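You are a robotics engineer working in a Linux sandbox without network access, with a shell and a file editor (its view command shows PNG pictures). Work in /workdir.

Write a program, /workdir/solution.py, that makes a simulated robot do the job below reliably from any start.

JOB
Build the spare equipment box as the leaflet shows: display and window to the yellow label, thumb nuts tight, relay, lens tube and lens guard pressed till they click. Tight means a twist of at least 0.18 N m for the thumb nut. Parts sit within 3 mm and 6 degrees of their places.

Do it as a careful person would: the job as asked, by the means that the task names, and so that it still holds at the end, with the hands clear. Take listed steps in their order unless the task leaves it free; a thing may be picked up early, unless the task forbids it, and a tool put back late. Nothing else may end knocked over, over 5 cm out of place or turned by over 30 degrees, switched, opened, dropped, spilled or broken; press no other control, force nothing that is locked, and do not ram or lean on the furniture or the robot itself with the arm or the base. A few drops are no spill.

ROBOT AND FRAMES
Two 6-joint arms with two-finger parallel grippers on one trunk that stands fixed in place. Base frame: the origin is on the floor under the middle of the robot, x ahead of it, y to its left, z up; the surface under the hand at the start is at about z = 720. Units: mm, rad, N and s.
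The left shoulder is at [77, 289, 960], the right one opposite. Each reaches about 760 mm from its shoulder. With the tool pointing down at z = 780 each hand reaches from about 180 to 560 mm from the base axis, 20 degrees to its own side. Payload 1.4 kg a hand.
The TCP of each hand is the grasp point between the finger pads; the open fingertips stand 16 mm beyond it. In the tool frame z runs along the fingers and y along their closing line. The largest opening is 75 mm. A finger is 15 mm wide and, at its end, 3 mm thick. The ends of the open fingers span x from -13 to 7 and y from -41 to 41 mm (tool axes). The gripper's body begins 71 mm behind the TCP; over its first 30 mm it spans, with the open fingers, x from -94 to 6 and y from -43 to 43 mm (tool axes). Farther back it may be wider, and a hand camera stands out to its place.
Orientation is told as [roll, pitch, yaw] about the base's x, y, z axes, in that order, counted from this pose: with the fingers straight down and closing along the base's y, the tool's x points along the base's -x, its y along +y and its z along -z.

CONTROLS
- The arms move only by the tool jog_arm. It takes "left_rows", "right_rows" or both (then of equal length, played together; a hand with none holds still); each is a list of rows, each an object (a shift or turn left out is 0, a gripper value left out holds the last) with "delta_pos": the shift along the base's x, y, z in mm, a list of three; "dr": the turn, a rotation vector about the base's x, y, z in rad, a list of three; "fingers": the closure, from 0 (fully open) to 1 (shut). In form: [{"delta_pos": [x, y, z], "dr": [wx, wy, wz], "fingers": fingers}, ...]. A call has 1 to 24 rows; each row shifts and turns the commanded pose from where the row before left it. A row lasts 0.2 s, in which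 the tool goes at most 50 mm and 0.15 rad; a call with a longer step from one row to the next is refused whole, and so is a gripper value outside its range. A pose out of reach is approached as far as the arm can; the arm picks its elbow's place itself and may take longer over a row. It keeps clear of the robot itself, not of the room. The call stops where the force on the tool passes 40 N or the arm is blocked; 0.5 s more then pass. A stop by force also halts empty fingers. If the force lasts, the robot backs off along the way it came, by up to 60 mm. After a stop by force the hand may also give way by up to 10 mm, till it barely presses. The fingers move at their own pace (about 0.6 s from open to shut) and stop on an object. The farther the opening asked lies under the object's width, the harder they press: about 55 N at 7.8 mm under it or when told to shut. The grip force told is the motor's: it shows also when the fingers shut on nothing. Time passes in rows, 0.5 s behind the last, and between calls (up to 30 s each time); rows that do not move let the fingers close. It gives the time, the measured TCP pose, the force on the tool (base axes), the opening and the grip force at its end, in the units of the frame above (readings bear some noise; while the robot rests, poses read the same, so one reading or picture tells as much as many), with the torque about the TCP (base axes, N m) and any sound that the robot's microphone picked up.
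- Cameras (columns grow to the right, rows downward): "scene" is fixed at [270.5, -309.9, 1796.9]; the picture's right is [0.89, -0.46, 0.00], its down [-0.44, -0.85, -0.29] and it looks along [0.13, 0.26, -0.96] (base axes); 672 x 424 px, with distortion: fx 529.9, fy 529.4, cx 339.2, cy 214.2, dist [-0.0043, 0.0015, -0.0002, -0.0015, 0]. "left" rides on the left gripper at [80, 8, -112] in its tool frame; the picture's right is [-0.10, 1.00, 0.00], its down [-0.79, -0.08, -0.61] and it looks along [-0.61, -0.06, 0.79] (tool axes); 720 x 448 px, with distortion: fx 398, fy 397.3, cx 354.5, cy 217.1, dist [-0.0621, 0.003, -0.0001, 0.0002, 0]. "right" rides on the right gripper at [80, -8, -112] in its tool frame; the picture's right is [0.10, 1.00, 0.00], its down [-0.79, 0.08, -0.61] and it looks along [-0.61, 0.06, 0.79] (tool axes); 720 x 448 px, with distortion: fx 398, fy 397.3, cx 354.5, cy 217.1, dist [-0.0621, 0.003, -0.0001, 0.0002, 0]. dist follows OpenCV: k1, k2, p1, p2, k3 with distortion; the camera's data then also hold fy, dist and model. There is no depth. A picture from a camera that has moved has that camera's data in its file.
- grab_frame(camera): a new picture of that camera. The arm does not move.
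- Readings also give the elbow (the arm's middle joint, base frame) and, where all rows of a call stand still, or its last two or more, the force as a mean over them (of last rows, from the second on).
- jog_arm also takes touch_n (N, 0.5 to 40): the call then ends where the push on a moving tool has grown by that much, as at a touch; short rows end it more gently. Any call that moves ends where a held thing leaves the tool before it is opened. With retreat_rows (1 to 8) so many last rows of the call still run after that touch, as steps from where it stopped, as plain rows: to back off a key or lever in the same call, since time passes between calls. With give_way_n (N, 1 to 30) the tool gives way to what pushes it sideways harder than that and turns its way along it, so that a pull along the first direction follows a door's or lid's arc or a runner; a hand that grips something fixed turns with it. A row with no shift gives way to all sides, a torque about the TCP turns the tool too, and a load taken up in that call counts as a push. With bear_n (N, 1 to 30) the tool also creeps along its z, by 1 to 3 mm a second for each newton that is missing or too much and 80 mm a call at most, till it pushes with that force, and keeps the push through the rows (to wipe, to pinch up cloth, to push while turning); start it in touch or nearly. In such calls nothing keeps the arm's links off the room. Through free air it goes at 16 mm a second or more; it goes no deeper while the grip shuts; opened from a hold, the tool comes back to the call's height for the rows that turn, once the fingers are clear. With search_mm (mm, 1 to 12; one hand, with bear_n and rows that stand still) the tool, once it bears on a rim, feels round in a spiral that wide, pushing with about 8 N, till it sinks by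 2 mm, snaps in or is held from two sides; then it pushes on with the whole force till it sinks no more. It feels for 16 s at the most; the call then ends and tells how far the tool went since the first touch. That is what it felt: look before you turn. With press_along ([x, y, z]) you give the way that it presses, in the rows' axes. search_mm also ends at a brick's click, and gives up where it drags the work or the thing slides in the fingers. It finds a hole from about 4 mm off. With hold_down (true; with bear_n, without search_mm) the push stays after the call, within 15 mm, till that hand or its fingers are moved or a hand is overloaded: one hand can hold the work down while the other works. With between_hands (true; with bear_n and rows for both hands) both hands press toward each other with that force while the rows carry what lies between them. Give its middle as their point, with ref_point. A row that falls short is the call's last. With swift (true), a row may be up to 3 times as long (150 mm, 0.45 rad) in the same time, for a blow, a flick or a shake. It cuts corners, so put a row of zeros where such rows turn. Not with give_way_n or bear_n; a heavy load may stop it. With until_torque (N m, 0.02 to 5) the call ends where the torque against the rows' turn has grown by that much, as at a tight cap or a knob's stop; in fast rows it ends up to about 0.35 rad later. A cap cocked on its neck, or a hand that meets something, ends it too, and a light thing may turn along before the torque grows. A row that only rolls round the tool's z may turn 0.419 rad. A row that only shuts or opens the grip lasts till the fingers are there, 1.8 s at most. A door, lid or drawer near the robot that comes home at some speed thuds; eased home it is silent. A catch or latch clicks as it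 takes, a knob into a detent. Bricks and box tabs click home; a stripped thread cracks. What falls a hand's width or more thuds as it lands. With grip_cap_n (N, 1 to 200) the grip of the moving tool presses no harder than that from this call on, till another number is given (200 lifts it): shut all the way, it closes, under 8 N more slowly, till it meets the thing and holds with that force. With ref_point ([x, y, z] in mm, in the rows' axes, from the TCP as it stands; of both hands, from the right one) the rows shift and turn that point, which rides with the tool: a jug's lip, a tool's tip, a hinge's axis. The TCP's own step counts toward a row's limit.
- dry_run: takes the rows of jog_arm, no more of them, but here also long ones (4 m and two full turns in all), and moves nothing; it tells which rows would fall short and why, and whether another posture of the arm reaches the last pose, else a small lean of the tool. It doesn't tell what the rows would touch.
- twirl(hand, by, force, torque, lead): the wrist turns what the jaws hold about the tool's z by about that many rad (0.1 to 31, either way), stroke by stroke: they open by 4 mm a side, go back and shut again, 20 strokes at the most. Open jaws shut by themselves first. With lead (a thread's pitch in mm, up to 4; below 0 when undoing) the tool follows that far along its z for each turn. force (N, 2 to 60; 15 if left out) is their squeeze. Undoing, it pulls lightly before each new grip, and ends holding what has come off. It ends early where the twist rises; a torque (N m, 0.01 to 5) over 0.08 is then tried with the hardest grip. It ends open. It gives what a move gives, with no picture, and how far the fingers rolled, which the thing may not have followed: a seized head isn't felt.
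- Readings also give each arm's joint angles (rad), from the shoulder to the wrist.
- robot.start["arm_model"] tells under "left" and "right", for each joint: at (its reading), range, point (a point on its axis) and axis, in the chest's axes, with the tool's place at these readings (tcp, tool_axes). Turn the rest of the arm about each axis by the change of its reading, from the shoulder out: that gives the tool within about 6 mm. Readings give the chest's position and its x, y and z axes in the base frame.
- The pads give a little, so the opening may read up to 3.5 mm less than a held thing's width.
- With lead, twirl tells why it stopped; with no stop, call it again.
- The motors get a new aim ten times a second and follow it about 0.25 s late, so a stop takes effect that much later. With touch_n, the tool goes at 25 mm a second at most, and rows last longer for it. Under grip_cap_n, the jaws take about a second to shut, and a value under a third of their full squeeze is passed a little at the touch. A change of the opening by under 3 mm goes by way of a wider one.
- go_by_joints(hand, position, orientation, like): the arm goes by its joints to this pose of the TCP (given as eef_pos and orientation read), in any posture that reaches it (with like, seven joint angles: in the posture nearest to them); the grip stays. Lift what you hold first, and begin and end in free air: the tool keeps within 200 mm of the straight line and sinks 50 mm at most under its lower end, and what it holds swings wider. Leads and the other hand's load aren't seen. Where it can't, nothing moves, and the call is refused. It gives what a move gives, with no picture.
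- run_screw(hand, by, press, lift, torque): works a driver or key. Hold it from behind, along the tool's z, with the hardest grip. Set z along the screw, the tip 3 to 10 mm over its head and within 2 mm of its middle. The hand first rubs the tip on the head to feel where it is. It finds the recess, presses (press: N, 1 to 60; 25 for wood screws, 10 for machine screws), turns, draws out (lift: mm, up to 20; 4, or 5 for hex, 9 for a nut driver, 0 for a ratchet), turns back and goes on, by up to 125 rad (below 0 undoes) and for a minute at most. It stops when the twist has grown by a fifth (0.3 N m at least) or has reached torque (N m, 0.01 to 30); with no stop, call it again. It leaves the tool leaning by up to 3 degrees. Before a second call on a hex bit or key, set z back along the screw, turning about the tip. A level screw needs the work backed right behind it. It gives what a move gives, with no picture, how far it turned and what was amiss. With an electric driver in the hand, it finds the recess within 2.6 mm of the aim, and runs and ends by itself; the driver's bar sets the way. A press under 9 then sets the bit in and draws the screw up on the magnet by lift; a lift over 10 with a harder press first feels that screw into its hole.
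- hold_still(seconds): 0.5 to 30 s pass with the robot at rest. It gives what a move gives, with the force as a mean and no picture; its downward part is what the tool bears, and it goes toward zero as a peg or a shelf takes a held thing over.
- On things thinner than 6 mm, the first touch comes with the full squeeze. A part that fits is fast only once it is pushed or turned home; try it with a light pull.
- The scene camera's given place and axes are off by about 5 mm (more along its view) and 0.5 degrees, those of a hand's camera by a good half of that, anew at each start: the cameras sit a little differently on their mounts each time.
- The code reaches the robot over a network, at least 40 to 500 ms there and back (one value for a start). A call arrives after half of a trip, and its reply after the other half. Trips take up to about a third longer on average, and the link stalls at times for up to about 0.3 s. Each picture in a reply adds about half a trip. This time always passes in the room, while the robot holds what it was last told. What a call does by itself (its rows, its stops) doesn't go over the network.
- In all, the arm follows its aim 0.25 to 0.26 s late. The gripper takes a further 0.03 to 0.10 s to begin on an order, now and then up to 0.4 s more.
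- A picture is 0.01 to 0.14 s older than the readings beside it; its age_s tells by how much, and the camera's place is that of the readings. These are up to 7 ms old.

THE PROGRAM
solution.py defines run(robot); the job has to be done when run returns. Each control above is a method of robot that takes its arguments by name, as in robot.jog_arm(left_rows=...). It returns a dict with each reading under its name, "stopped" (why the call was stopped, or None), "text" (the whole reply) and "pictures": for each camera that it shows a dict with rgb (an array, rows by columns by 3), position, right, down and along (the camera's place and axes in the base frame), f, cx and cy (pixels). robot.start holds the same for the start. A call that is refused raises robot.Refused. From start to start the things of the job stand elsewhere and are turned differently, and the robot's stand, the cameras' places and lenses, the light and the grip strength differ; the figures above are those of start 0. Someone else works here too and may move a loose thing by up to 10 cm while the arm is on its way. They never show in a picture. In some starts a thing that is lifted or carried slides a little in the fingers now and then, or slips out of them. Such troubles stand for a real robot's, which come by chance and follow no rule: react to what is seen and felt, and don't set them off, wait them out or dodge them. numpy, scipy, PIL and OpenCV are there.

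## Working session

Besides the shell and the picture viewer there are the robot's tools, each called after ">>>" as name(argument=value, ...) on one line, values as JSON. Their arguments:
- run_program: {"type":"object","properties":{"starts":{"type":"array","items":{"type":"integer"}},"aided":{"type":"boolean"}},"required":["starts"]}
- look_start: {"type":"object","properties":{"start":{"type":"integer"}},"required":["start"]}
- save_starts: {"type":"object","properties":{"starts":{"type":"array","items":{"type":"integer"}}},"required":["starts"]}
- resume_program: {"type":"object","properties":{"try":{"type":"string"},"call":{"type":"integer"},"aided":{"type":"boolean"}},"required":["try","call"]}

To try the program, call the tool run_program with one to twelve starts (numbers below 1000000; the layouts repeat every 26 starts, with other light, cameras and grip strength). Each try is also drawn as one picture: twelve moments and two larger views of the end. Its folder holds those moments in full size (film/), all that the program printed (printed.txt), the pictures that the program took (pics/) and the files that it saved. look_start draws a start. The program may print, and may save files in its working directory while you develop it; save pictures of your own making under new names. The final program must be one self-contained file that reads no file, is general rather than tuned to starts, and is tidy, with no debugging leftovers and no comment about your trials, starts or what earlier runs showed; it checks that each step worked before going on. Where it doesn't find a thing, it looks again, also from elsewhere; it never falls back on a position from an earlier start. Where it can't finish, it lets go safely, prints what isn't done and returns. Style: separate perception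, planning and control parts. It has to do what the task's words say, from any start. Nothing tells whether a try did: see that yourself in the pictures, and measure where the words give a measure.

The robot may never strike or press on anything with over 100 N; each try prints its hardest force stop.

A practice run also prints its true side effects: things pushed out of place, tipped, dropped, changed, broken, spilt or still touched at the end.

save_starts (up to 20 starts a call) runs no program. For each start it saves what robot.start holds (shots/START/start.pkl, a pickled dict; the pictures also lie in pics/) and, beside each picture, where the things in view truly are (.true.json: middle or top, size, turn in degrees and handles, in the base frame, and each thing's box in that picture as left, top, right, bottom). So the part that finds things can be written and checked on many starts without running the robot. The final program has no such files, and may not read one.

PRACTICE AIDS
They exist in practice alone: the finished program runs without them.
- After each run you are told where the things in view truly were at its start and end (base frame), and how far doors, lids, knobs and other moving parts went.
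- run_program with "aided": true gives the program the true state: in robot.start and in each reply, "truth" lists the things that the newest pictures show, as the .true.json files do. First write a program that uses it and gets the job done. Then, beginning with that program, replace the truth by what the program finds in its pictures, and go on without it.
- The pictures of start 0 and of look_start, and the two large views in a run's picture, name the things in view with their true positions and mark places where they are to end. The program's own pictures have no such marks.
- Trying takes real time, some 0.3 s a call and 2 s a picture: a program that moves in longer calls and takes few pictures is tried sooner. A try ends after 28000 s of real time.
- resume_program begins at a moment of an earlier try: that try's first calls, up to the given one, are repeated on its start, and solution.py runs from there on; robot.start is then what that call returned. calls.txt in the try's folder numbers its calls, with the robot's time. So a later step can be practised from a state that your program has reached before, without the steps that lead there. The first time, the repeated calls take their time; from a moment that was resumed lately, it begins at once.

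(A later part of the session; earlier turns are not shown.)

```bash
cd /workdir; awk -F'[][ ]' '$2>=366 && $2<=387' runs/035_start138/log.txt | cut -c1-260; sed -n 370,392p runs/035_start138/calls.txt | cut -c1-200; cat runs/035_start138/printed.txt; ls runs/035_start138/ov | tail -12; ls runs/035_start138/ck
```

```text
[366 753s]     look guard#20:0.89/60 cell#8:0.78/44[-1.2  0.1] gauge#6:0.74/133[-0.5 -0.2] nut#18:0.74/40[-0.4 -0.7] | low:  tool [338.8 -53.8 848.7]
[366 753s]     held P([354.5 -32.5 825.5] y-37) true [356.0, -33.0] [825.0, 841.0] yaw -37.0 tilt 0 [([356.0, -32.0], -37.0)]
[367 757s]     ~ jog_a l 12 [  0.1   0.5 -11.5]  at [336.2, -66.7, 844.7] F [0.3, 0.3, -0.4] M [0.01, 0.03, 0.0] op 46.6  
[368 757s]     look bracket#0:0.50/36[-1.3 -0.1] guard#20:0.91/61 cell#8:0.86/30[-1.2  0.1] gauge#6:0.72/133[-0.6 -0.2] | low:  tool [338.8 -52.7 838. ]
[368 757s]     held P([354.5 -31.5 814.8] y-36) true [356.0, -31.0] [814.0, 830.0] yaw -37.0 tilt 1 [([356.0, -32.0], -37.0)]
[368 757s]   sink left Seat(plate (0.0, 0.0, 35.0))
[369 761s]      ~ jog_a l 10 [ -0.1  -0.8 -52.9] {'touch_n': np.int64(15)} at [335.9, -67.9, 791.1] F [-0.7, 0.8, -0.8] M [-0.04, 0.0, 0.01] op 46.6  
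[370 762s]      ~ jog_a l 4 [ -0.   -0.2 -10. ]  at [336.1, -67.3, 784.1] F [-0.3, 0.0, 4.4] M [0.2, -0.12, -0.01] op 46.6  
[371 762s]      look bracket#0:0.63/124[-1.4  0. ] guard#20:0.91/67 relay#7:0.57/3 gauge#6:0.63/76[-0.5 -0.2] | low:  tool [339.  -52.9 778.6]
[371 762s]      held P([354.6 -31.7 755.6] y-36) true [356.0, -32.0] [755.0, 770.0] yaw -37.0 tilt 0 [([356.0, -32.0], -37.0)]
[371 762s]    -> True
[371 762s]  push_home left Seat(plate (0.0, 0.0, 35.0))
[372 765s]     ~ jog_a l 2 [0. 0. 0.]  at [335.0, -66.3, 781.3] F [1.3, -1.0, 0.7] M [0.03, 0.01, -0.03] op 56.8  
[373 767s]    ~ jog_a l 7 [-0.4  3.  77.4]  at [334.6, -63.2, 857.8] F [-3.9, 3.7, -1.4] M [-0.01, -0.01, -0.03] op 56.8  
[374 767s]    look plate#5:0.81/397[-1.2  0.3] bracket#0:0.62/124[-1.4 -0.1] guard#20:0.92/60 cell#8:0.84/49[-1.2  0.1] | low:  tool [336.5 -50.  851.6]
[374 767s] CHECKPOINT plate real 1255s cpu 119s pics 139
[375 770s]   ~ jog_a l 2 [-0.5  0.6 15.2]  at [334.6, -63.3, 873.5] F [-1.5, 2.7, -1.6] M [-0.01, -0.04, 0.0] op 56.8  
[375 770s] fit Seat(gauge (0.0, -26.0, 4.4))
[375 770s]  bring Seat(gauge (0.0, -26.0, 4.4))
[375 770s]   -> M(gauge#6 G(right w39.5 t0 h-82 o60 c0.5 at[ 271. -304.  754.] ) -> P([339.4 -52.7 759.4] y-36) h-36)
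[375 770s]  pick gauge#6 G(right w39.5 t0 h-82 o60 c0.5 at[ 271. -304.  754.] )
[375 770s]   park left
[376 776s]      ~ jog_a l 24 [-80.6 556.1 107.6]  at [254.4, 492.9, 982.7] F [1.4, 0.9, 0.4] M [0.03, -0.02, -0.04] op 56.8  
[377 777s]      ~ jog_a l 5 [-44.   15.2  -0.5]  at [210.0, 506.7, 981.2] F [1.2, 0.9, 0.5] M [-0.01, -0.01, 0.05] op 56.8  
[378 781s]     ~ jog_a r 13 [  54.1  186.2 -172.7]  at [267.5, -303.1, 811.7] F [-1.2, -0.2, 1.8] M [-0.03, 0.04, 0.03] op 59.8  
[379 781s]     look gauge#6:0.80/168[-0.5 -0.2] nut#18:0.82/65[-0.4 -0.8] relay#7:0.83/84 | low:  tool [ 269.5 -303.9  812.6]
[380 783s]     ~ jog_a r 3 [  1.5   0.4 -30.9]  at [269.2, -302.6, 780.0] F [-0.2, 1.3, 2.4] M [0.0, 0.04, 0.01] op 59.8  
[381 783s]     look gauge#6:0.72/187[-0.5 -0.2] nut#18:0.77/70[-0.4 -0.8] relay#7:0.79/99 | low:  tool [ 271.2 -303.3  781.7]
[382 785s]     ~ jog_a r 3 [  0.3  -0.2 -27.5]  at [269.7, -303.2, 751.2] F [1.4, 0.0, 0.0] M [0.03, 0.04, -0.04] op 59.8  
[383 785s]     look gauge#6:0.69/207[-0.5 -0.2] nut#18:0.71/72[-0.4 -0.8] relay#7:0.83/111 | low:  tool [ 271.6 -303.4  752.7]
[384 787s]     ~ jog_a r 2 [0. 0. 0.]  at [269.3, -303.1, 751.0] F [-0.3, 1.0, 0.5] M [-0.04, 0.0, -0.03] op 39.8  
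[385 787s]     look gauge#6:0.66/174[-0.5 -0.4] nut#18:0.77/66[-0.4 -0.8] relay#7:0.81/110 | low:  tool [ 271.5 -303.5  752.6]
[386 789s]     ~ jog_a r 2 [-0.5 -0.3 19.5]  at [269.0, -304.0, 771.0] F [-0.2, 0.9, 0.4] M [0.02, -0.02, -0.05] op 9.2  
[386 789s]   TROUBLE the gauge slipped from the fingers 
[387 791s]   ~ jog_a r 4 [-0.2 -0.  39. ]  at [268.5, -303.8, 809.4] F [0.3, -0.6, -3.5] M [0.03, -0.02, -0.01] op 8.7  
[387 791s] fit Seat(gauge (0.0, -26.0, 4.4))
[387 791s]  seek gauge#6
[387 791s]   park left
370 762.5 s jog_arm
371 762.9 s grab_frame
372 764.9 s jog_arm
373 767.3 s jog_arm
374 767.7 s grab_frame
375 769.7 s jog_arm
376 775.5 s jog_arm
377 777.4 s jog_arm
378 780.9 s jog_arm
379 781.2 s grab_frame
380 783.0 s jog_arm
381 783.4 s grab_frame
382 785.2 s jog_arm
383 785.5 s grab_frame
384 787.4 s jog_arm
385 787.7 s grab_frame
386 789.3 s jog_arm
387 791.0 s jog_arm
388 796.9 s jog_arm
389 798.9 s jog_arm
390 799.3 s grab_frame
391 804.8 s jog_arm
392 805.1 s grab_frame
Stopped: the gauge is out of reach. Not fitted: gauge, relay, cell, drier, tube, sleeve, sleeve, sleeve, sleeve, hood, nut, nut, nut, nut, guard.
calls 400 pics 147 cpu 168 troubles ['386:the gauge slipped from the fingers', '398:the gauge is out of reach']
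0366.jpg
0368.jpg
0371.jpg
0374.jpg
0379.jpg
0381.jpg
0383.jpg
0385.jpg
0390.jpg
0392.jpg
0396.jpg
0398.jpg
0066_survey.z
0210_drawn.z
0233_damper.z
0255_damper.z
0293_damper.z
0334_damper.z
0374_plate.z
```

```bash
cd /workdir; cat src/c_parts.py | head -100; grep -n "WORK_AREA\|FLOOR\b" src/*.py
```

```text
# ======================================================================================
# Geometry: the gripper and the parts
# ======================================================================================

MOUNTS = {side: Pose((80, -8 * SIGN[side], -112), rot_z(-0.1 * SIGN[side]) @ rot_y(-0.658) @ rot_z(np.pi / 2)) for side in SIDES}
FULL_OPENING = 75.0
FINGER_TIP = 16.0
# Sections of a finger along the tool's z: z, its far side in x, its thickness.
FINGER = np.array([[16, -6, 2.2], [8, -13, 3.2], [0, -20, 4.3], [-12, -32, 6.7], [-30, -50, 14.7],
                   [-50, -85, 24], [-66, -94, 24]], float)
FINGER_FRONT = 7.0
PINCH = np.array([0.5, 0.0, 9.0])


def finger_pieces(opening):
    """The corners of the convex pieces that make up both fingers, in the tool's frame."""
    for side, (a, b) in itertools.product((-1, 1), zip(FINGER, FINGER[1:])):
        yield np.array([(x, side * (opening / 2 + y), z) for z, far, thick in (a, b)
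                        for x in (FINGER_FRONT, far) for y in (0, thick)])


STUDS = [(58.0 * i, 40.0 * j) for j in (1, -1) for i in (-1, 1)]
GAUGE_SEAT, RELAY_SEAT, CELL_SEAT, DRIER_SEAT = (0.0, -26.0), (-31.0, 29.3), (3.0, 29.3), (33.0, 29.3)
HOOD_HANDLE_Y, HOOD_SEAT_Z = 19.0, 38.9

SHAPES = {
    "damper": Shape([Cylinder(9.9, 0, 14.7)], [Ring(3.4, 14.7), Ring(3.4, 0)]),
    "sleeve": Shape([Cylinder(6.9, 0, 45.6)], [Ring(3.4, 45.6), Ring(3.4, 0)]),
    "nut": Shape([Cylinder(12.4, 4.5, 13.9), Cylinder(6, 0, 4.5, rims="")], [Ring(3.2, 13.9), Ring(6, 0), Ring(3.2, 0)]),
    "cell": Shape([Cylinder(6.8, 0, 31.1), Cylinder(2.3, 31.1, 32.7, rims="top")]),
    "drier": Shape([Cylinder(8.8, 0, 32.8)]),
    "relay": Shape([centred_box(23.1, 17.3, 0, 30.1)]),
    "tube": Shape([Cylinder(7.8, 0, 23.8)], [Ring(5.0, 23.8), Ring(5.0, 0)]),
    "guard": Shape([Cylinder(12.9, 0, 13.2)], [Ring(4.8, 13.2), Ring(8.3, 0)]),
    "gauge": Shape([centred_box(69.3, 38.7, 0, 35.4), Cylinder(4.7, 35.4, 41.5)]),
    "plate": Shape([centred_box(139.8, 103.8, 0, 4.4, rims="top bottom"),
                    centred_box(77, 46.7, 4.4, 13.4, *GAUGE_SEAT), centred_box(30.7, 24.6, 4.4, 13.1, *RELAY_SEAT),
                    Cylinder(9.8, 4.4, 14.6, *CELL_SEAT), Cylinder(11.7, 4.4, 14.6, *DRIER_SEAT)],
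                   [Ring(3.5, 4.4, x, y) for x, y in STUDS]
                   + [Ring(7.2, 14.6, *CELL_SEAT), Ring(9.2, 14.6, *DRIER_SEAT)],
                   [centred_box(70.4, 40, 4.4, 30, *GAUGE_SEAT)]),
    "bracket": Shape([centred_box(199.6, 104.7, 1.5, 19.3, rims="top")]
                     + [Cylinder(2.6, 19.3, 101.6, x, y) for x, y in STUDS]),
    "hood": Shape([centred_box(147.2, 112.3, 0, 49.6, rims="top"), centred_box(42.6, 12.8, 50.8, 68.5, 0, HOOD_HANDLE_Y)],
                  [Ring(3.9, 49.6, x, y) for x, y in STUDS] + [Ring(9.2, 49.6, *GAUGE_SEAT)]),
}


# The ways in which a part can lie when it is not upright: its top towards x or y, or downwards.
TOP_X, TOP_Y, TOP_DOWN = rot_y(np.pi / 2), rot_x(-np.pi / 2), rot_x(np.pi)
LIES = {"damper": [TOP_X], "sleeve": [TOP_X], "cell": [TOP_X], "drier": [TOP_X], "tube": [TOP_X],
        "nut": [TOP_X, TOP_DOWN], "guard": [TOP_X, TOP_DOWN], "relay": [TOP_X, TOP_Y],
        "gauge": [TOP_X, TOP_Y, TOP_Y.T, TOP_DOWN], "plate": [], "hood": [], "bracket": []}
# Parts whose ends are alike; and parts whose ends differ only by a mark on the top, with the least contrast that it has.
LIKE_ENDS, MARKED_TOPS = ("damper", "sleeve", "drier", "tube"), {"relay": 0.06, "cell": 0.1}


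def toppled(pose):
    return pose.lean > np.pi / 4


def is_large(kind):
    return SHAPES[kind].radius > 60


def resting_up(kind, pose):
    """The direction in a part's frame that points up once it has sunk onto its nearest face or side."""
    up = pose.R[2]
    if isinstance(SHAPES[kind].solids[0], Cylinder) and abs(up[2]) < np.sqrt(0.5):
        return unit(up * (1, 1, 0))
    return np.sign(up) * (np.arange(3) == np.abs(up).argmax())


def levelled(kind, pose):
    """The pose turned about the part's middle till it no longer leans."""
    turn = tipping(pose.R @ resting_up(kind, pose), UP)
    return pose.moved((0, 0, 0, *vector_of(turn)), pose(SHAPES[kind].middle))


def resting(kind, turn, place):
    """The pose of a part that is turned so and rests with its middle over this place."""
    shape = SHAPES[kind]
    return Pose(place - np.array([*(turn @ shape.middle)[:2], (shape.corners @ turn[2]).min()]), turn)


def footing(kind, pose):
    """The place under a part's middle, at the height of its lowest point."""
    return np.array([*pose(SHAPES[kind].middle)[:2], pose(SHAPES[kind].corners)[:, 2].min()])


def end_for_end(kind, pose):
    return pose @ Pose(SHAPES[kind].height * UP, TOP_DOWN)


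def head_up(kind, pose):
    """A part with two like ends that stands on its head counts as upright."""
    return end_for_end(kind, pose) if kind in LIKE_ENDS and pose.lean > 0.75 * np.pi else pose


src/g_detect.py:74:WORK_AREA = Grid((180, -720), (860, 520))
src/g_detect.py:75:FLOOR = Grid((20, -800), (908, 760), 1.0)
src/g_detect.py:261:def find(pictures, kind, grid=WORK_AREA, blockers=(), level=TABLE_Z):
src/h_survey.py:19:    doubtful, middle = [], WORK_AREA.points.mean((0, 1))
src/h_survey.py:201:    grid = Grid(FLOOR.low, FLOOR.low + FLOOR.size, 3.0)
src/h_survey.py:212:    front_edge = x[(x < 330) & ((heights[np.abs(y) < 450] > 0).mean(0) > 0.6)].max(initial=FLOOR.low[0])
src/h_survey.py:215:    return [cv2.resize(image, FLOOR.size, interpolation=cv2.INTER_NEAREST) for image in maps]
src/k_room.py:17:    cells = np.clip(np.round(FLOOR.cells(points)).astype(int), 0, np.array(FLOOR.size) - 1)
src/k_room.py:22:    outline = cv2.convexHull(np.round(FLOOR.cells(corners) * 16).astype(np.int32))
src/k_room.py:59:        places = FLOOR.place(*np.vstack([np.zeros((1, 2))] + [outline[::8, 0] for outline in outlines]).T)
src/k_room.py:72:        self.maps = {level: np.zeros(FLOOR.size[::-1], np.uint8) for level in clutter.heights}
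src/q_watcher.py:19:        self.clutter, self.table_colours, self.scans = Clutter(*np.zeros((2, *FLOOR.size[::-1]), np.uint8)), {}, 0
src/q_watcher.py:113:            fit = locate(self.belief, pictures, thing, WORK_AREA, LOW_LEVELS)
```

```bash
cd /workdir; grep -h -B1 "TROUBLE the .* slipped" runs/03[0-5]_*/log.txt | grep jog | cut -c1-260; echo; cat runs/035_start139/printed.txt runs/035_start154/printed.txt; grep -n "TROUBLE" runs/035_start154/log.txt | head -20; tail -30 runs/035_start139/log.txt | cut -c1-200
```

```text
[333 569s]    ~ jog_a l 24 [  95.7 -412.5  100.3]  at [398.6, 392.1, 837.5] F [4.6, 1.2, 0.1] M [-0.03, 0.01, 0.02] op 0.3 stopped in row 13 (left hand): the held thing left the tool; the commanded pose is now the measured one stopped in row 13 (left hand): th
[362 652s]    ~ jog_a l 24 [  42.  -379.   112.8]  at [368.7, -15.2, 876.3] F [2.0, -2.4, -0.9] M [-0.02, -0.01, 0.0] op 0.0 stopped in row 24 (left hand): the held thing left the tool; the commanded pose is now the measured one stopped in row 24 (left hand): 
[72 150s]        ~ jog_a r 24 [-338.9  -34.1   94.6]  at [472.4, -32.2, 929.5] F [-5.7, -2.1, 0.2] M [0.0, 0.0, 0.02] op 0.2 stopped in row 16 (right hand): the held thing left the tool; the commanded pose is now the measured one heard: thud | stopped in row 1
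[209 485s]    ~ jog_a r 3 [-2.6 12.1 26.2]  at [490.8, -118.3, 775.0] F [-1.4, -0.3, -0.3] M [0.06, -0.04, -0.03] op 0.0  
[345 729s]    ~ jog_a r 24 [-96.2 387.1 114.2]  at [444.2, -299.1, 882.7] F [-1.1, -0.1, 0.0] M [0.01, 0.01, -0.01] op 0.2 stopped in row 15 (right hand): the held thing left the tool; the commanded pose is now the measured one heard: thud | stopped in row 15 
[408 680s]    ~ jog_a r 24 [-114.2  124.8  113.4]  at [479.7, -149.1, 882.9] F [-4.7, -1.5, -1.4] M [0.01, -0.01, -0.01] op 0.3 stopped in row 7 (right hand): the held thing left the tool; the commanded pose is now the measured one stopped in row 7 (right hand
[311 557s]    ~ jog_a l 24 [  73.3 -137.2   93. ]  at [317.2, 447.6, 784.1] F [-1.2, -0.3, 1.1] M [-0.08, 0.04, 0.0] op 0.1 stopped in row 3 (left hand): the held thing left the tool; the commanded pose is now the measured one stopped in row 3 (left hand): the
[329 578s]    ~ jog_a r 16 [ 25.6 213.8 106.5]  at [351.2, -198.6, 856.3] F [2.4, 0.2, 0.0] M [-0.02, 0.0, -0.03] op 0.3 stopped in row 8 (right hand): the held thing left the tool; the commanded pose is now the measured one stopped in row 8 (right hand): the 
[366 643s]    ~ jog_a r 24 [-125.2  366.1   95.8]  at [493.1, -316.7, 873.1] F [0.7, 0.0, 0.2] M [0.02, 0.01, -0.03] op 0.0 stopped in row 11 (right hand): the held thing left the tool; the commanded pose is now the measured one heard: thud | stopped in row 11
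[689 1142s]    ~ jog_a r 19 [-124.9  269.6  109.8]  at [484.5, -238.1, 808.1] F [2.1, 0.4, 0.6] M [-0.03, 0.03, 0.0] op 0.2 stopped in row 4 (right hand): the held thing left the tool; the commanded pose is now the measured one stopped in row 4 (right hand): t
[386 789s]     ~ jog_a r 2 [-0.5 -0.3 19.5]  at [269.0, -304.0, 771.0] F [-0.2, 0.9, 0.4] M [0.02, -0.02, -0.05] op 9.2  
[264 530s]      ~ jog_a l 24 [-281.6  117.2  194.9]  at [447.9, 354.8, 989.2] F [-4.5, -0.4, -1.7] M [0.01, 0.05, 0.03] op 0.0 stopped in row 19 (left hand): the held thing left the tool; the commanded pose is now the measured one stopped in row 19 (left hand)

Stopped: the sleeve is out of reach. Not fitted: sleeve, hood, nut, nut, nut, nut, guard.
calls 554 pics 220 cpu 168 troubles ['553:the sleeve is out of reach']
Stopped: the plate is not to be found. Not fitted: plate, gauge, relay, cell, drier, tube, sleeve, sleeve, sleeve, sleeve, hood, nut, nut, nut, nut, guard.
calls 915 pics 418 cpu 502 troubles ['264:the plate slipped from the fingers', '574:the plate is not to be found', '642:the plate is not to be found', '710:the plate is not to be found', '778:the plate is not to be found', '846:the plate is not to be found', '914:the plate is not to be found']
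423:[264 530s]    TROUBLE the plate slipped from the fingers 
896:[574 1286s]   TROUBLE the plate is not to be found 
1002:[642 1451s]   TROUBLE the plate is not to be found 
1108:[710 1619s]   TROUBLE the plate is not to be found 
1214:[778 1791s]   TROUBLE the plate is not to be found 
1320:[846 1965s]   TROUBLE the plate is not to be found 
1426:[914 2129s]   TROUBLE the plate is not to be found 
[549 789s]  push_home right Seat(sleeve (-58.0, -40.0, 39.5))
[550 790s]     ~ jog_a r 2 [0. 0. 0.]  at [357.6, -155.1, 797.0] F [-1.2, 0.1, 1.9] M [-0.01, 0.03, -0.03] op 23.8  
[551 792s]    ~ jog_a r 7 [-0.4 -0.3 74. ]  at [357.1, -155.8, 868.6] F [-3.0, -1.3, -0.9] M [0.0, -0.04, -0.03] op 23.8  
[552 792s]    look tube#10:0.85/71 sleeve#11:0.77/79[-0.1  0.4] gauge#6:0.79/98[0.  0.8] damper#1:0.81/7[-0.2  0.3] | low:  tool [ 358.5 -160.4  866.9]
[552 792s] CHECKPOINT sleeve real 1549s cpu 153s pics 220
[553 794s]   ~ jog_a r 2 [ 0.1 -0.3 15.3]  at [357.5, -155.6, 883.7] F [-1.3, -0.4, -2.1] M [0.03, 0.0, 0.04] op 23.8  
[553 794s] fit Seat(sleeve (58.0, -40.0, 39.5))
[553 794s]  bring Seat(sleeve (58.0, -40.0, 39.5))
[553 794s]   TROUBLE the sleeve is out of reach 
[553 794s] fit Seat(sleeve (58.0, -40.0, 39.5))
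[553 794s]  bring Seat(sleeve (58.0, -40.0, 39.5))
[553 794s]   TROUBLE the sleeve is out of reach 
[553 794s] fit Seat(sleeve (58.0, -40.0, 39.5))
[553 794s]  bring Seat(sleeve (58.0, -40.0, 39.5))
[553 794s]   TROUBLE the sleeve is out of reach 
[553 794s] fit Seat(sleeve (58.0, -40.0, 39.5))
[553 794s]  bring Seat(sleeve (58.0, -40.0, 39.5))
[553 794s]   TROUBLE the sleeve is out of reach 
[553 794s] fit Seat(sleeve (58.0, -40.0, 39.5))
[553 794s]  bring Seat(sleeve (58.0, -40.0, 39.5))
[553 794s]   TROUBLE the sleeve is out of reach 
[553 794s] fit Seat(sleeve (58.0, -40.0, 39.5))
[553 794s]  bring Seat(sleeve (58.0, -40.0, 39.5))
[553 794s]   TROUBLE the sleeve is out of reach 
[553 794s] fit Seat(sleeve (58.0, -40.0, 39.5))
[553 794s]  bring Seat(sleeve (58.0, -40.0, 39.5))
[553 794s]   TROUBLE the sleeve is out of reach 
[553 794s] park left
[553 794s] park right
[554 814s]    ~ jog_a r 18 [-144.6 -348.6   98.9]  at [213.5, -505.3, 984.0] F [0.1, -1.4, -1.4] M [-0.02, 0.01, 0.02] op 23.8  
```

```bash
cd /workdir; cat src/k_room.py; sed -n 1,120p src/h_survey.py
```

```text
# ======================================================================================
# Planning: free space
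# ======================================================================================

FIXED = "fixed"
ROBOT_BODY = [Box((-100, -425, 0), (170, 425, 155)), Cylinder(70, 0, 300, 60, 300), Cylinder(70, 0, 300, 60, -300)]
# Clearances: level, upright.
FINGER_MARGIN, BODY_MARGIN, TRAVEL_MARGIN = (2, 1.4), (7, 5), (16, 14)


def disc(radius):
    return cv2.getStructuringElement(cv2.MORPH_ELLIPSE, (2 * int(radius) + 1,) * 2)


def floor_cells(points):
    """Rows and columns on the floor's grid."""
    cells = np.clip(np.round(FLOOR.cells(points)).astype(int), 0, np.array(FLOOR.size) - 1)
    return cells[..., 1], cells[..., 0]


def paint_hull(image, corners, value, grow=0):
    outline = cv2.convexHull(np.round(FLOOR.cells(corners) * 16).astype(np.int32))
    cv2.fillConvexPoly(image, outline, value, shift=4)
    if grow:
        cv2.polylines(image, [outline], True, value, 2 * grow, shift=4)


class Clutter:
    """What is not part of the job: how high it stands over the table, and where the table is bare.

    The rim of low clutter is mostly its blind side, so the fingers may go there if they have to."""

    def __init__(self, heights, bare):
        self.plain, self.bare = heights.astype(np.uint16), bare.copy()
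        for solid in ROBOT_BODY:
            paint_hull(self.plain, solid.corners(), solid.corners()[:, 2].max())
        self.heights = {level: cv2.dilate(self.plain, disc(level)) for level, _ in (FINGER_MARGIN, BODY_MARGIN, TRAVEL_MARGIN)}
        self.with_rim = self.heights[FINGER_MARGIN[0]]
        self.heights[FINGER_MARGIN[0]] = np.where(self.with_rim > 50, self.with_rim, cv2.erode(self.plain, disc(7)))

    def grazed(self, points):
        """How many points lie in the clutter, its rim included."""
        return int((points[:, 2] - FINGER_MARGIN[1] < TABLE_Z + self.with_rim[floor_cells(points)]).sum())

    def round(self, corners):
        """The clutter round a part with these corners. What the part covers lies lower than it does."""
        covered = np.zeros_like(self.bare)
        paint_hull(covered, corners, 1)
        return Clutter(self.plain * (1 - covered), self.bare) if self.plain[covered > 0].any() else self

    def berth(self):
        """For each cell, the distance to the nearest clutter that is more than a low rail."""
        return cv2.distanceTransform((self.plain < 50).astype(np.uint8), cv2.DIST_L2, 5)

    def rim(self):
        """Points along the outline of all that stands on the table."""
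        outlines = cv2.findContours((self.with_rim > 0).astype(np.uint8), cv2.RETR_LIST, cv2.CHAIN_APPROX_NONE)[0]
        places = FLOOR.place(*np.vstack([np.zeros((1, 2))] + [outline[::8, 0] for outline in outlines]).T)
        return np.column_stack([places, np.full(len(places), TABLE_Z)])


class Room:
    """Height maps of the table with parts on it. What clears them also clears them from straight above."""

    def __init__(self, clutter, poses):
        self.clutter, self.poses = clutter, poses
        hulls = [(pose(hull), thing) for thing, pose in poses.items() for hull in thing.shape.hulls]
        hulls.sort(key=lambda entry: entry[0][:, 2].max())
        self.owners = [FIXED] + [thing for _, thing in hulls]
        self.tops = np.array([TABLE_Z] + [corners[:, 2].max() for corners, _ in hulls])
        self.maps = {level: np.zeros(FLOOR.size[::-1], np.uint8) for level in clutter.heights}
        for (level, image), (number, (corners, _)) in itertools.product(self.maps.items(), enumerate(hulls, 1)):
            paint_hull(image, corners, number, level)

    def blockers(self, points, margin):
        """The parts that come within the margin of these points; FIXED stands for all else."""
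        level, gap = margin
        cells, low = floor_cells(points), points[:, 2] - gap
        numbers = self.maps[level][cells]
        found = {self.owners[n] for n in np.unique(numbers[low < self.tops[numbers]])}
        return found | ({FIXED} if (low < TABLE_Z + self.clutter.heights[level][cells]).any() else set())

    def hand_blockers(self, side, tool, opening):
        return self.blockers(tool(finger_points(opening)), FINGER_MARGIN) | self.blockers(tool(body_points(side)), BODY_MARGIN)

    def tidied(self):
        """The room without the small loose parts."""
        return Room(self.clutter, {thing: pose for thing, pose in self.poses.items() if thing.where == "built" or is_large(thing.kind)})

    def clearance(self, reserved=()):
        """For each cell, the distance to the nearest part, clutter, table edge or reserved hull."""
        free = (self.clutter.bare & (self.maps[FINGER_MARGIN[0]] == 0)).astype(np.uint8)
        for corners in reserved:
            paint_hull(free, corners, 0)
        return cv2.distanceTransform(free, cv2.DIST_L2, 5)


@functools.cache
def one_finger():
    points = []
    for z in np.concatenate([np.arange(FINGER_TIP, -20, -3), np.arange(-20, -66, -5)]):
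        far, thick = (np.interp(-z, -FINGER[:, 0], FINGER[:, n]) for n in (1, 2))
        step = 3.5 if z > -20 else 6
        points += [(x, y, z) for x in np.linspace(far, FINGER_FRONT, int((FINGER_FRONT - far) / step) + 2)
                   for y in np.linspace(0, thick, int(thick / step) + 2)]
    return np.array(points)


def finger_points(opening):
    finger = one_finger() + (0, opening / 2, 0)
    return np.vstack([finger, finger * (1, -1, 1)])


@functools.cache
def body_points(side):
    """Points on the gripper's body, the wrist, the camera's stalk and the camera."""
    x, y, _ = MOUNTS[side].p
    cube = MOUNTS[side](Box((-10, -10, -20), (10, 10, 0)).skin(10))
    boxes = Box((-94, -45, -101), (6, 45, -68)), Box((-84, -40, -205), (-4, 40, -101)), Box((0, y - 8, -140), (x, y + 8, -120))
    return np.vstack([cube, *(box.skin(12) for box in boxes)])


def hand_touches(side, tool, opening, shape, pose):
    """Whether the open hand comes too near to this one shape."""
    local = pose.inv() @ tool
    return (shape.distance(local(finger_points(opening))).min() < 1.2
            or shape.distance(local(body_points(side))).min() < 6)


# ======================================================================================
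# Planning: paths
# ======================================================================================

def joints_for(belief, side, tool):
    """The joint readings at which the hand truly has this pose, or None if it can't."""
    found = belief.joints_at(side, tool)
    able = found and all(map(within_limits, found)) and all(np.abs(found[1] - q).max() > 0.05 for q in belief.barred[side])
    return found[1] if able else None


def between(a, b, share):
    return Pose(a.p + share * (b.p - a.p), rot_of(share * vector_of(b.R @ a.R.T)) @ a.R)


def lifted(belief, side, tool, level):
    """The pose raised to at least this level, and drawn in or out until the arm reaches it with no less ease."""
    bearing, _ = polar_of(side, tool.p)
    found = belief.joints_at(side, tool)
    if found and level <= tool.p[2]:
        return tool
    elbow = min(EASY_ELBOW, found[1][2] - 0.03) if found else EASY_ELBOW
    for back in sorted(range(-100, 200, 10), key=abs):
        raised = tool.raised(max(level - tool.p[2], 0)).shifted(rot_z(bearing) @ (-back, 0, 0))
        joints = joints_for(belief, side, raised)
        if joints is not None and joints[2] > elbow:
            return raised
    return None


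def viewpoints(belief, point, distance=330.0, rolls=(0.0, 0.9, -0.9), tilt=0.0):
    """Sides and tool poses from which a point shows well above the fingers, those nearest to the tilt first."""
    found = []
    for side, roll in itertools.product(SIDES, rolls):
        for lean in sorted(np.arange(-0.15, 0.8, 0.075), key=lambda lean: abs(lean - tilt)):
            axes = tool_axes(polar_of(side, point)[0] + roll, lean)
            tool = Pose(point - axes @ (MOUNTS[side].p + distance * rot_y(-0.4)[:, 2]), axes)
            joints = joints_for(belief, side, tool)
            if joints is not None and joints[2] > EASY_ELBOW and 200 < tool.p[0] < 640 and tool.p[2] > TABLE_Z + 125:
                found.append((abs(lean - tilt) + 0.1 * abs(roll), side, tool))
                break
    return [entry[1:] for entry in sorted(found, key=lambda entry: entry[0])]


def side_views(belief, pose):
    """Viewpoints from which a part's front or back shows, those that face it most squarely first."""
    views = viewpoints(belief, pose.p + 15 * UP, 300.0, (0.0, 0.7, -0.7, 1.4, -1.4), 0.3)
    return sorted(views, key=lambda view: -abs(unit(pose.inv()(view[1](MOUNTS[view[0]].p)))[1]))


def plan_route(belief, room, side, start, goal, opening, load=()):
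    """The lowest clear way across: the poses over start and goal between which the joints turn evenly.

    load holds the corners of what is carried, in the tool's frame."""
    cloud = np.vstack([finger_points(opening)[::3], body_points(side)[::2], np.reshape(load, (-1, 3))])
    for level in np.arange(max(start.p[2], goal.p[2]) - 60, 1080, 15):
        ends = [lifted(belief, side, tool, level) for tool in (start, goal)]
        if None in ends:
            break
        a, b = (belief.joints_at(side, tool)[0] for tool in ends)
        across = (belief.frame(side) @ forward(side, q) for q in np.linspace(a, b, int(np.abs(b - a).max() / 0.03) + 2))
        slanted = [between(tool, end, share) for tool, end in zip((start, goal), ends)
                   for share in (0.25, 0.5, 0.75) if norm(tool.p[:2] - end.p[:2]) > 1]
        if not (any(room.blockers(tool(cloud), TRAVEL_MARGIN) for tool in across)
                or any(room.blockers(tool(cloud), FINGER_MARGIN) for tool in slanted)):
            return ends
    return None


# ======================================================================================
# Perception: the whole table
# ======================================================================================

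FOUND, SURE = 0.3, 0.55
LOW_LEVELS = [TABLE_Z, TABLE_Z + 8]
OWN_STRIP = 200.0
# The marked area on a part's front side: half its width, its y, its least and greatest height.
FRONTS = {"bracket": (28, -52.4, 7, 14), "gauge": (34, -19.4, 6, 34)}


def overall(scores):
    """How well a whole picture agreed with the belief."""
    return sum(score * count for score, count in scores.values()) / (sum(count for _, count in scores.values()) + 20)


def bracket_sightings(pictures):
    """Pictures and fits of what looks like the bracket while the cameras are only roughly known, the likeliest first."""
    doubtful, middle = [], WORK_AREA.points.mean((0, 1))
    centres = {picture: picture.on_level(picture.centre - (0, 60), TABLE_Z)[:2] for picture in pictures}
    for picture, centre in sorted(centres.items(), key=lambda entry: norm(entry[1] - middle)):
        guesses = face_guesses([picture], "bracket", Grid(centre - 330, centre + 330, 3.0), most=3)
        fits = [fit_shape([picture], SHAPES["bracket"], guess, freedom_of(*spreads))
                for guess in guesses if colour_match([picture], "bracket", guess) > 0.2
                for spreads in (((4, 4, 6), (1.5, 1.5, 2)), ((6, 6, 10), 3))]
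        fit = max((fit for fit in fits if fit.count > 150), key=lambda fit: fit.weight, default=Fit(None))
        if fit.weight > 0.6:
            yield picture, fit
        elif fit.weight > 0.38:
            doubtful.append((picture, fit))
    yield from sorted(doubtful, key=lambda entry: -entry[1].weight)


def calibrate(belief, pictures, first=None):
    """Learns from those pictures that agree with the parts known so far, and gives them."""
    def shown(picture):
        belief.aim(picture)
        return np.inf if picture is first else len(expected_edges(picture, belief.placed(belief.standing())))

    used = []
    for picture in 2 * sorted(pictures, key=shown, reverse=True):
        if picture not in used:
            belief.note_joints(picture.side, picture.joints)
            kept = belief.mean.copy(), belief.cov.copy()
            if overall(belief.observe(picture)) > 0.4:
                used.append(picture)
            else:
                belief.mean, belief.cov = kept
                belief.aim(picture)
    return used


def is_free(kind, pose, placed):
    """Whether no known part is in the place of this one."""
    points = pose(SHAPES[kind].middle + 0.5 * (SHAPES[kind].corners - SHAPES[kind].middle))
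    return all((shape.distance(there.inv()(points)) < 2).mean() < 0.2 for shape, there in placed)


def name_parts(belief, pictures, kinds, level=TABLE_Z):
    """Finds the lost parts of these kinds. A place that looks like two kinds goes to the one that it suits better."""
    lost, known = [t for t in belief.things if t.where == "lost" and t.kind in kinds], belief.placed(belief.standing())
    fits = {kind: [fit for fit in find(pictures, kind, blockers=known, level=level) if fit.weight > FOUND and is_free(kind, fit.pose, known)]
            for kind in {thing.kind for thing in lost}}
    places = distinct([fit.pose.p for found in fits.values() for fit in found], lambda place: place, 10)
    table = [[next((fit for fit in fits[thing.kind] if norm(fit.pose.p[:2] - place[:2]) <= 10), Fit(None))
              for place in places] for thing in lost]
    weights = np.reshape([[fit.weight for fit in row] for row in table], (len(lost), len(places)))
    for row, column in zip(*linear_sum_assignment(weights, maximize=True)):
        if weights[row, column] > 0:
            belief.put(lost[row], table[row][column].pose)


def anchor(belief, pictures, first, fit):
    """Learns the hands' errors from the large parts, starting at one sighting of the bracket.

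    Gives whether other pictures of both hands bear it out."""
    belief.put(belief.of_kind("bracket")[0], upright(*fit.pose.p[:2], yaw=fit.pose.yaw), shift=25, turn=4)
    own, shares = [p for p in pictures if p.side == first.side], {side: 0.4 if side == first.side else 1.0 for side in SIDES}
    if len(calibrate(belief, own, first)) < 3:
        return False
    belief.doubt(shares, 3.0)
    calibrate(belief, own, first)
    name_parts(belief, own, FACES)
    sides = [picture.side for picture in calibrate(belief, pictures)]
    return min(map(sides.count, SIDES)) > 2


def map_table(belief, pictures):
    """Works out the hands' errors and the parts' places together. Gives whether the bracket was found."""
    for first, fit in itertools.islice(bracket_sightings(pictures), 5):
        if anchor(belief, pictures, first, fit):
            break
        belief.forget()
        for picture in pictures:
            belief.aim(picture)
    else:
        return False
    for kinds, level in ((FACES, TABLE_Z), (BLOBS, TABLE_Z), *((COUNTS, level) for level in LOW_LEVELS)):
        if any(thing.where == "lost" and thing.kind in kinds for thing in belief.things):
            name_parts(belief, pictures, kinds, level)
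            belief.doubt(dict.fromkeys(SIDES, 0.4), 2.0)
            calibrate(belief, pictures)
    return True


def levels_near(belief, thing):
    """The heights on which a part may have come to rest round the place where it was."""
    under = [t for t in belief.standing([thing]) if t.kind in FACES and norm((belief.pose(t).p - belief.pose(thing).p)[:2]) < t.shape.radius + 60]
    levels = LOW_LEVELS + [t.z + FACES[t.kind] for t in under] + [TABLE_Z + 25, TABLE_Z + 50]
    return LOW_LEVELS if thing.kind == "bracket" else distinct(levels, lambda level: np.array([level, 0]), 7)


def locate(belief, pictures, thing, grid, levels, guesses=()):
    """The best fit of a part that may stand, lie or lean at about any of these levels, or be at a guessed pose."""
    def best_of(fits):
        return max((fit for fit in fits if is_free(kind, fit.pose, others)), key=lambda fit: fit.weight, default=Fit(None))

    kind = thing.kind
    others = belief.placed(belief.standing(belief.assembly() if kind == "bracket" else [thing]))
    found = [[check_guess(pictures, kind, guess, others) for guess in guesses]]
```

```bash
cd /workdir; awk -F'[][ ]' '$2>=250 && $2<=275' runs/035_start154/log.txt | cut -c1-230; sed -n 120,217p src/h_survey.py
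```

```text
[250 504s]      look bracket#0:0.58/64[-0.7 -0.6] damper#4:0.91/31[-0.5 -0.3] gauge#6:0.50/15[-1.5 -1. ] cell#8:0.67/47[-0.1 -0.5] | low:  tool [279.6 -56.5 758.7]
[250 504s]      held P([280.1 -58.  739.7] y-52) true [281.0, -57.0] [740.0, 755.0] yaw -126.0 tilt 0 [([344.0, -25.0], -119.0)]
[250 504s]    -> True
[250 504s]  push_home left Seat(damper (58.0, -40.0, 20.0))
[251 506s]     ~ jog_a l 2 [0. 0. 0.]  at [272.1, -60.2, 761.8] F [0.3, -0.9, 3.3] M [0.03, 0.07, -0.02] op 29.5  
[252 509s]    ~ jog_a l 9 [ 1.4  1.7 93.2]  at [273.2, -57.1, 852.6] F [-0.1, -0.2, -3.0] M [-0.02, 0.0, 0.0] op 29.5  
[253 509s]    look damper#2:0.81/59[-0.9 -0.7] damper#4:0.83/54[-0.5 -0.1] bracket#0:0.62/161[-0.6 -0.4] damper#1:0.78/48[-0.7 -0.1] | low:  tool [278.9 -54.6 846.7]
[253 509s] CHECKPOINT damper real 990s cpu 101s pics 101
[254 511s]   ~ jog_a l 2 [-0.6  0.9 15.7]  at [272.9, -56.3, 868.1] F [-1.8, 2.3, -1.3] M [0.01, 0.0, 0.02] op 29.5  
[254 511s] fit Seat(plate (0.0, 0.0, 35.0))
[254 511s]  bring Seat(plate (0.0, 0.0, 35.0))
[254 511s]   pick plate#5 G(left w46.7 t20 h-8 o67 c1.3 at[616. 266. 744.] )
[254 511s]    park right
[255 516s]      ~ jog_a l 20 [345.5 324.3 -77.4]  at [617.1, 265.8, 792.7] F [-7.0, 0.2, 0.9] M [0.02, -0.01, -0.02] op 66.8  
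[256 516s]      look plate#5:0.75/374[-0.4 -0.7] sleeve#11:0.61/95[ 0.  -0.9] | low:  tool [615.7 264.4 788.3]
[257 519s]      ~ jog_a l 3 [  0.4   0.1 -31.9]  at [618.6, 266.9, 761.4] F [7.7, -0.3, -1.4] M [0.02, 0.03, 0.04] op 66.8  
[258 519s]      look plate#5:0.73/434[-0.5 -0.8] sleeve#11:0.59/110[ 0.  -0.8] | low:  tool [616.5 264.4 756.2]
[259 521s]      ~ jog_a l 2 [ -0.5   1.1 -12.5]  at [617.7, 267.3, 747.3] F [0.4, -0.5, 1.2] M [0.0, 0.02, 0.02] op 66.8  
[260 521s]      look plate#5:0.72/430[-0.5 -0.8] sleeve#11:0.59/113[ 0.  -0.8] | low:  tool [616.4 264.3 743.2]
[261 523s]      ~ jog_a l 2 [0. 0. 0.]  at [617.7, 267.5, 747.4] F [-1.4, -0.4, 1.4] M [0.11, 0.16, -0.02] op 46.0  
[262 523s]      look plate#5:0.74/444[-0.5 -1.2] sleeve#11:0.59/114[ 0.  -0.8] | low:  tool [616.6 264.5 743. ]
[263 525s]      ~ jog_a l 2 [ 0.  -0.  19.9]  at [616.0, 267.9, 762.9] F [7.1, 0.1, -3.1] M [-0.06, -0.05, 0.0] op 46.0  
[263 525s]   put_down M(plate#5 G(left w46.7 t20 h-8 o67 c1.3 at[616. 266. 744.] ) -> P([314. 400. 720.] y51) h51)
[263 525s]    park right
[264 530s]      ~ jog_a l 24 [-281.6  117.2  194.9]  at [447.9, 354.8, 989.2] F [-4.5, -0.4, -1.7] M [0.01, 0.05, 0.03] op 0.0 stopped in row 19 (left hand): the held thing left the tool; the commanded pose is now the measured one
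[264 530s]    TROUBLE the plate slipped from the fingers 
[264 530s] fit Seat(plate (0.0, 0.0, 35.0))
[264 530s]  seek plate#5
[264 530s]   park right
[265 533s]     ~ jog_a l 7 [-57.    6.1 -76.1]  at [391.4, 361.3, 914.0] F [0.7, 1.0, 0.5] M [0.02, 0.06, 0.03] op 0.0  
[266 533s]     look sleeve#13:0.05/65[-32.3  15.3] sleeve#12:0.05/65[-54.9 -23.4] tube#10:0.92/46 sleeve#11:0.68/55[ 0.  -0.8] | low:  tool [389.7 359.7 912.8]
[266 533s]   park right
[267 537s]     ~ jog_a l 11 [ 33.3 -27.6   0.8]  at [425.0, 333.0, 913.7] F [-2.3, -0.9, -0.5] M [0.04, 0.01, 0.0] op 0.0  
[269 537s]     look sleeve#13:0.09/65[-32.3  15.3] sleeve#12:0.02/59[-54.9 -23.4] sleeve#11:0.72/59[ 0.  -0.8] | low:  tool [421.7 330.  910.9]
[269 537s]   park right
[270 550s]     ~ jog_a l 20 [-32.1  71.1  -1. ]  at [392.6, 403.9, 913.4] F [-1.9, -0.8, -0.3] M [-0.02, -0.01, 0.03] op 0.0  
[271 550s]     look sleeve#13:0.07/62[-32.3  15.3] sleeve#12:0.10/62[-54.9 -23.4] tube#10:0.89/43 damper#3:0.78/33[-0.3 -0.7] | low:  tool [393.2 401.9 913.1]
[271 550s]   search_table
[271 550s]    park right
[272 564s]      ~ jog_a l 15 [-160.9   97.5   59.5]  at [233.1, 501.8, 972.5] F [1.5, 0.4, -1.0] M [0.04, -0.02, -0.03] op 0.0  
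[274 564s]      look sleeve#13:0.33/53[-32.3  15.3] sleeve#12:0.06/53[-54.9 -23.4] tube#10:0.01/20 sleeve#11:0.01/20[ 0.  -0.8] | low:  tool [226.5 488.8 967. ]
[274 564s]    park right
[275 568s]      ~ jog_a l 5 [ 37.1 -79.3  11.7]  at [269.8, 423.1, 985.1] F [1.7, 1.8, 0.7] M [0.0, -0.02, -0.05] op 0.0  
    found = [[check_guess(pictures, kind, guess, others) for guess in guesses]]
    found += [way(pictures, kind, grid, others, level) for level in levels for way in (find, find_toppled)]
    best = best_of(itertools.chain(*found))
    if best.weight > SURE or kind == "bracket":
        return best
    starts = [fit.pose for fit in sorted((fit for fits in found[1:] for fit in fits[:2]), key=lambda fit: -fit.weight)[:5]]
    if kind == "plate":
        starts = starts[:2] + [plate_guess(pictures[::len(pictures) // 10 + 1], grid, seed) for seed in range(3)]
    if kind not in LIKE_ENDS:
        starts += [pose.moved((0, 0, 0, *np.pi * pose.R @ resting_up(kind, pose)), pose(thing.shape.middle)) for pose in starts]
    leaning = best_of(check_leaning(pictures, kind, pose, others) for pose in starts)
    return leaning if leaning.weight > best.weight + 0.07 else best


def display_match(colours):
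    """How much a patch with one sample a millimetre looks like the gauge's framed display."""
    pattern = np.ones((23, 63), np.float32)
    pattern[2:-1, 1:] = 0
    pattern[4:-3, 3:50] = 0.8
    brightness = np.log(colours.mean(2) + 6)
    return cv2.matchTemplate(brightness, cv2.GaussianBlur(pattern, (0, 0), 1.2), cv2.TM_CCOEFF_NORMED).max()


def front_evidence(pictures, kind, pose, blockers):
    """Above 0 if the front's mark shows on the side where this pose has it, below 0 if it belongs on the other."""
    half, y, low, high = FRONTS[kind]
    x, z = np.meshgrid(np.arange(-half, half + 1), np.arange(low, high + 1))
    mark, total = np.dstack([x, np.full(x.shape, y), z]), 0.0
    for picture, (sign, turned) in itertools.product(pictures, ((1, pose), (-1, pose @ Pose(R=rot_z(np.pi))))):
        eye = turned.inv()(picture.pose.p) - mark.mean((0, 1))
        detail = picture.focal[0] * -eye[1] / (eye @ eye)
        if detail > 0.25 and visible(picture, turned(mark[::3, ::3].reshape(-1, 3)), blockers).mean() > 0.9:
            colours = picture.colours(picture.project(turned(mark)))
            match = display_match(colours) if kind == "gauge" else likeness(tones_of(picture, colours), "yellow").mean()
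            total += sign * min(detail / 0.5, 1) * np.clip((match - 0.4) / 0.3, -1, 1)
    return total


def shows_foot(pictures, kind, pose, blockers):
    """Whether a part that seems upright lacks the mark on its top, and so stands on its head."""
    if kind not in MARKED_TOPS or toppled(pose):
        return False
    patch = pose([(x, y, SHAPES[kind].height) for x, y in itertools.product(np.linspace(-3.5, 3.5, 12), repeat=2)])
    uneven = [np.log(p.colours(p.project(patch)) + 6).std(0).max() for p in pictures
              if p.focal[0] * (p.pose.p[2] - patch[0, 2]) / norm(p.pose.p - patch[0]) ** 2 > 1 and visible(p, patch, blockers).all()]
    return max(uneven, default=1.0) < MARKED_TOPS[kind]


def right_way_round(pictures, kind, pose, before, blockers):
    """Settles which end of a part is its top if only a mark tells that: lying, as it was before; standing, by the mark."""
    swapped = kind in MARKED_TOPS and toppled(pose) and pose.R[:2, 2] @ before.R[:2, 2] < -0.5
    return end_for_end(kind, pose) if swapped or shows_foot(pictures, kind, pose, blockers) else pose


def table_pixels(picture):
    """Where the table's colour shows, and the glare into which it fades without an edge."""
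    tones = tones_of(picture, cv2.blur(picture.rgb, (3, 3)))
    tinted = likeness(tones, "table") > 0.5
    steps = cv2.morphologyEx(cv2.GaussianBlur(picture.rgb, (0, 0), 1.5), cv2.MORPH_GRADIENT, np.ones((3, 3), np.uint8))
    _, regions = cv2.connectedComponents((steps.max(2) < 7).astype(np.uint8) * picture.free, connectivity=4)
    share = np.bincount(regions.ravel(), tinted.ravel()) / np.bincount(regions.ravel())
    return tinted | ((regions > 0) & (share[regions] > 0.15) & (tones[2] > 0))


def table_votes(picture, placed):
    """For each pixel, its votes for and against the bare table. A known part counts a little for it."""
    table = table_pixels(picture)
    votes = np.dstack([5 * table, 5 * ~table, ~table]).astype(np.uint8)
    for shape, pose in placed:
        for hull in shape.hulls if in_view(picture, shape, pose) else ():
            outline = cv2.convexHull(np.round(picture.project(pose(hull))).astype(np.int32))
            cv2.fillConvexPoly(votes, outline, (1, 0, 0))
            cv2.polylines(votes, [outline], True, (1, 0, 0), 7)
    return votes * picture.free[..., None]


def clutter_map(pictures, placed):
    """On the floor's grid: how high other things stand on each cell, and whether it is bare table.

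    A cell is filled up to the first level through which the table shows. What fewer than two pictures
    speak for is taken to be of middling height at the most."""
    grid = Grid(FLOOR.low, FLOOR.low + FLOOR.size, 3.0)
    levels = np.array([0, 12, 22, 35, 50, 70, 100, 140, 200, 280], np.float32)
    votes = np.zeros((len(levels), *grid.size[::-1], 3), np.int16)
    for picture in pictures:
        ballot = table_votes(picture, placed)
        votes += np.array([cv2.remap(ballot, grid.pixels(picture, TABLE_Z + level)[0], None, cv2.INTER_NEAREST) for level in levels])
    clear, filled, witnesses = np.moveaxis(votes, -1, 0)
    empty = (4 * clear > filled) | ((witnesses < 2) & (levels[:, None, None] >= 70))
    empty[-1] = True
    heights = cv2.morphologyEx(levels[empty.argmax(0)], cv2.MORPH_OPEN, np.ones((2, 2), np.uint8))
    x, y = grid.points[0, :, 0], grid.points[:, 0, 1]
    front_edge = x[(x < 330) & ((heights[np.abs(y) < 450] > 0).mean(0) > 0.6)].max(initial=FLOOR.low[0])
    beyond = np.broadcast_to(x < max(front_edge + 12, OWN_STRIP), heights.shape)
    maps = np.where(beyond, 0, heights), ((heights == 0) & ~beyond).astype(np.uint8)
    return [cv2.resize(image, FLOOR.size, interpolation=cv2.INTER_NEAREST) for image in maps]
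```

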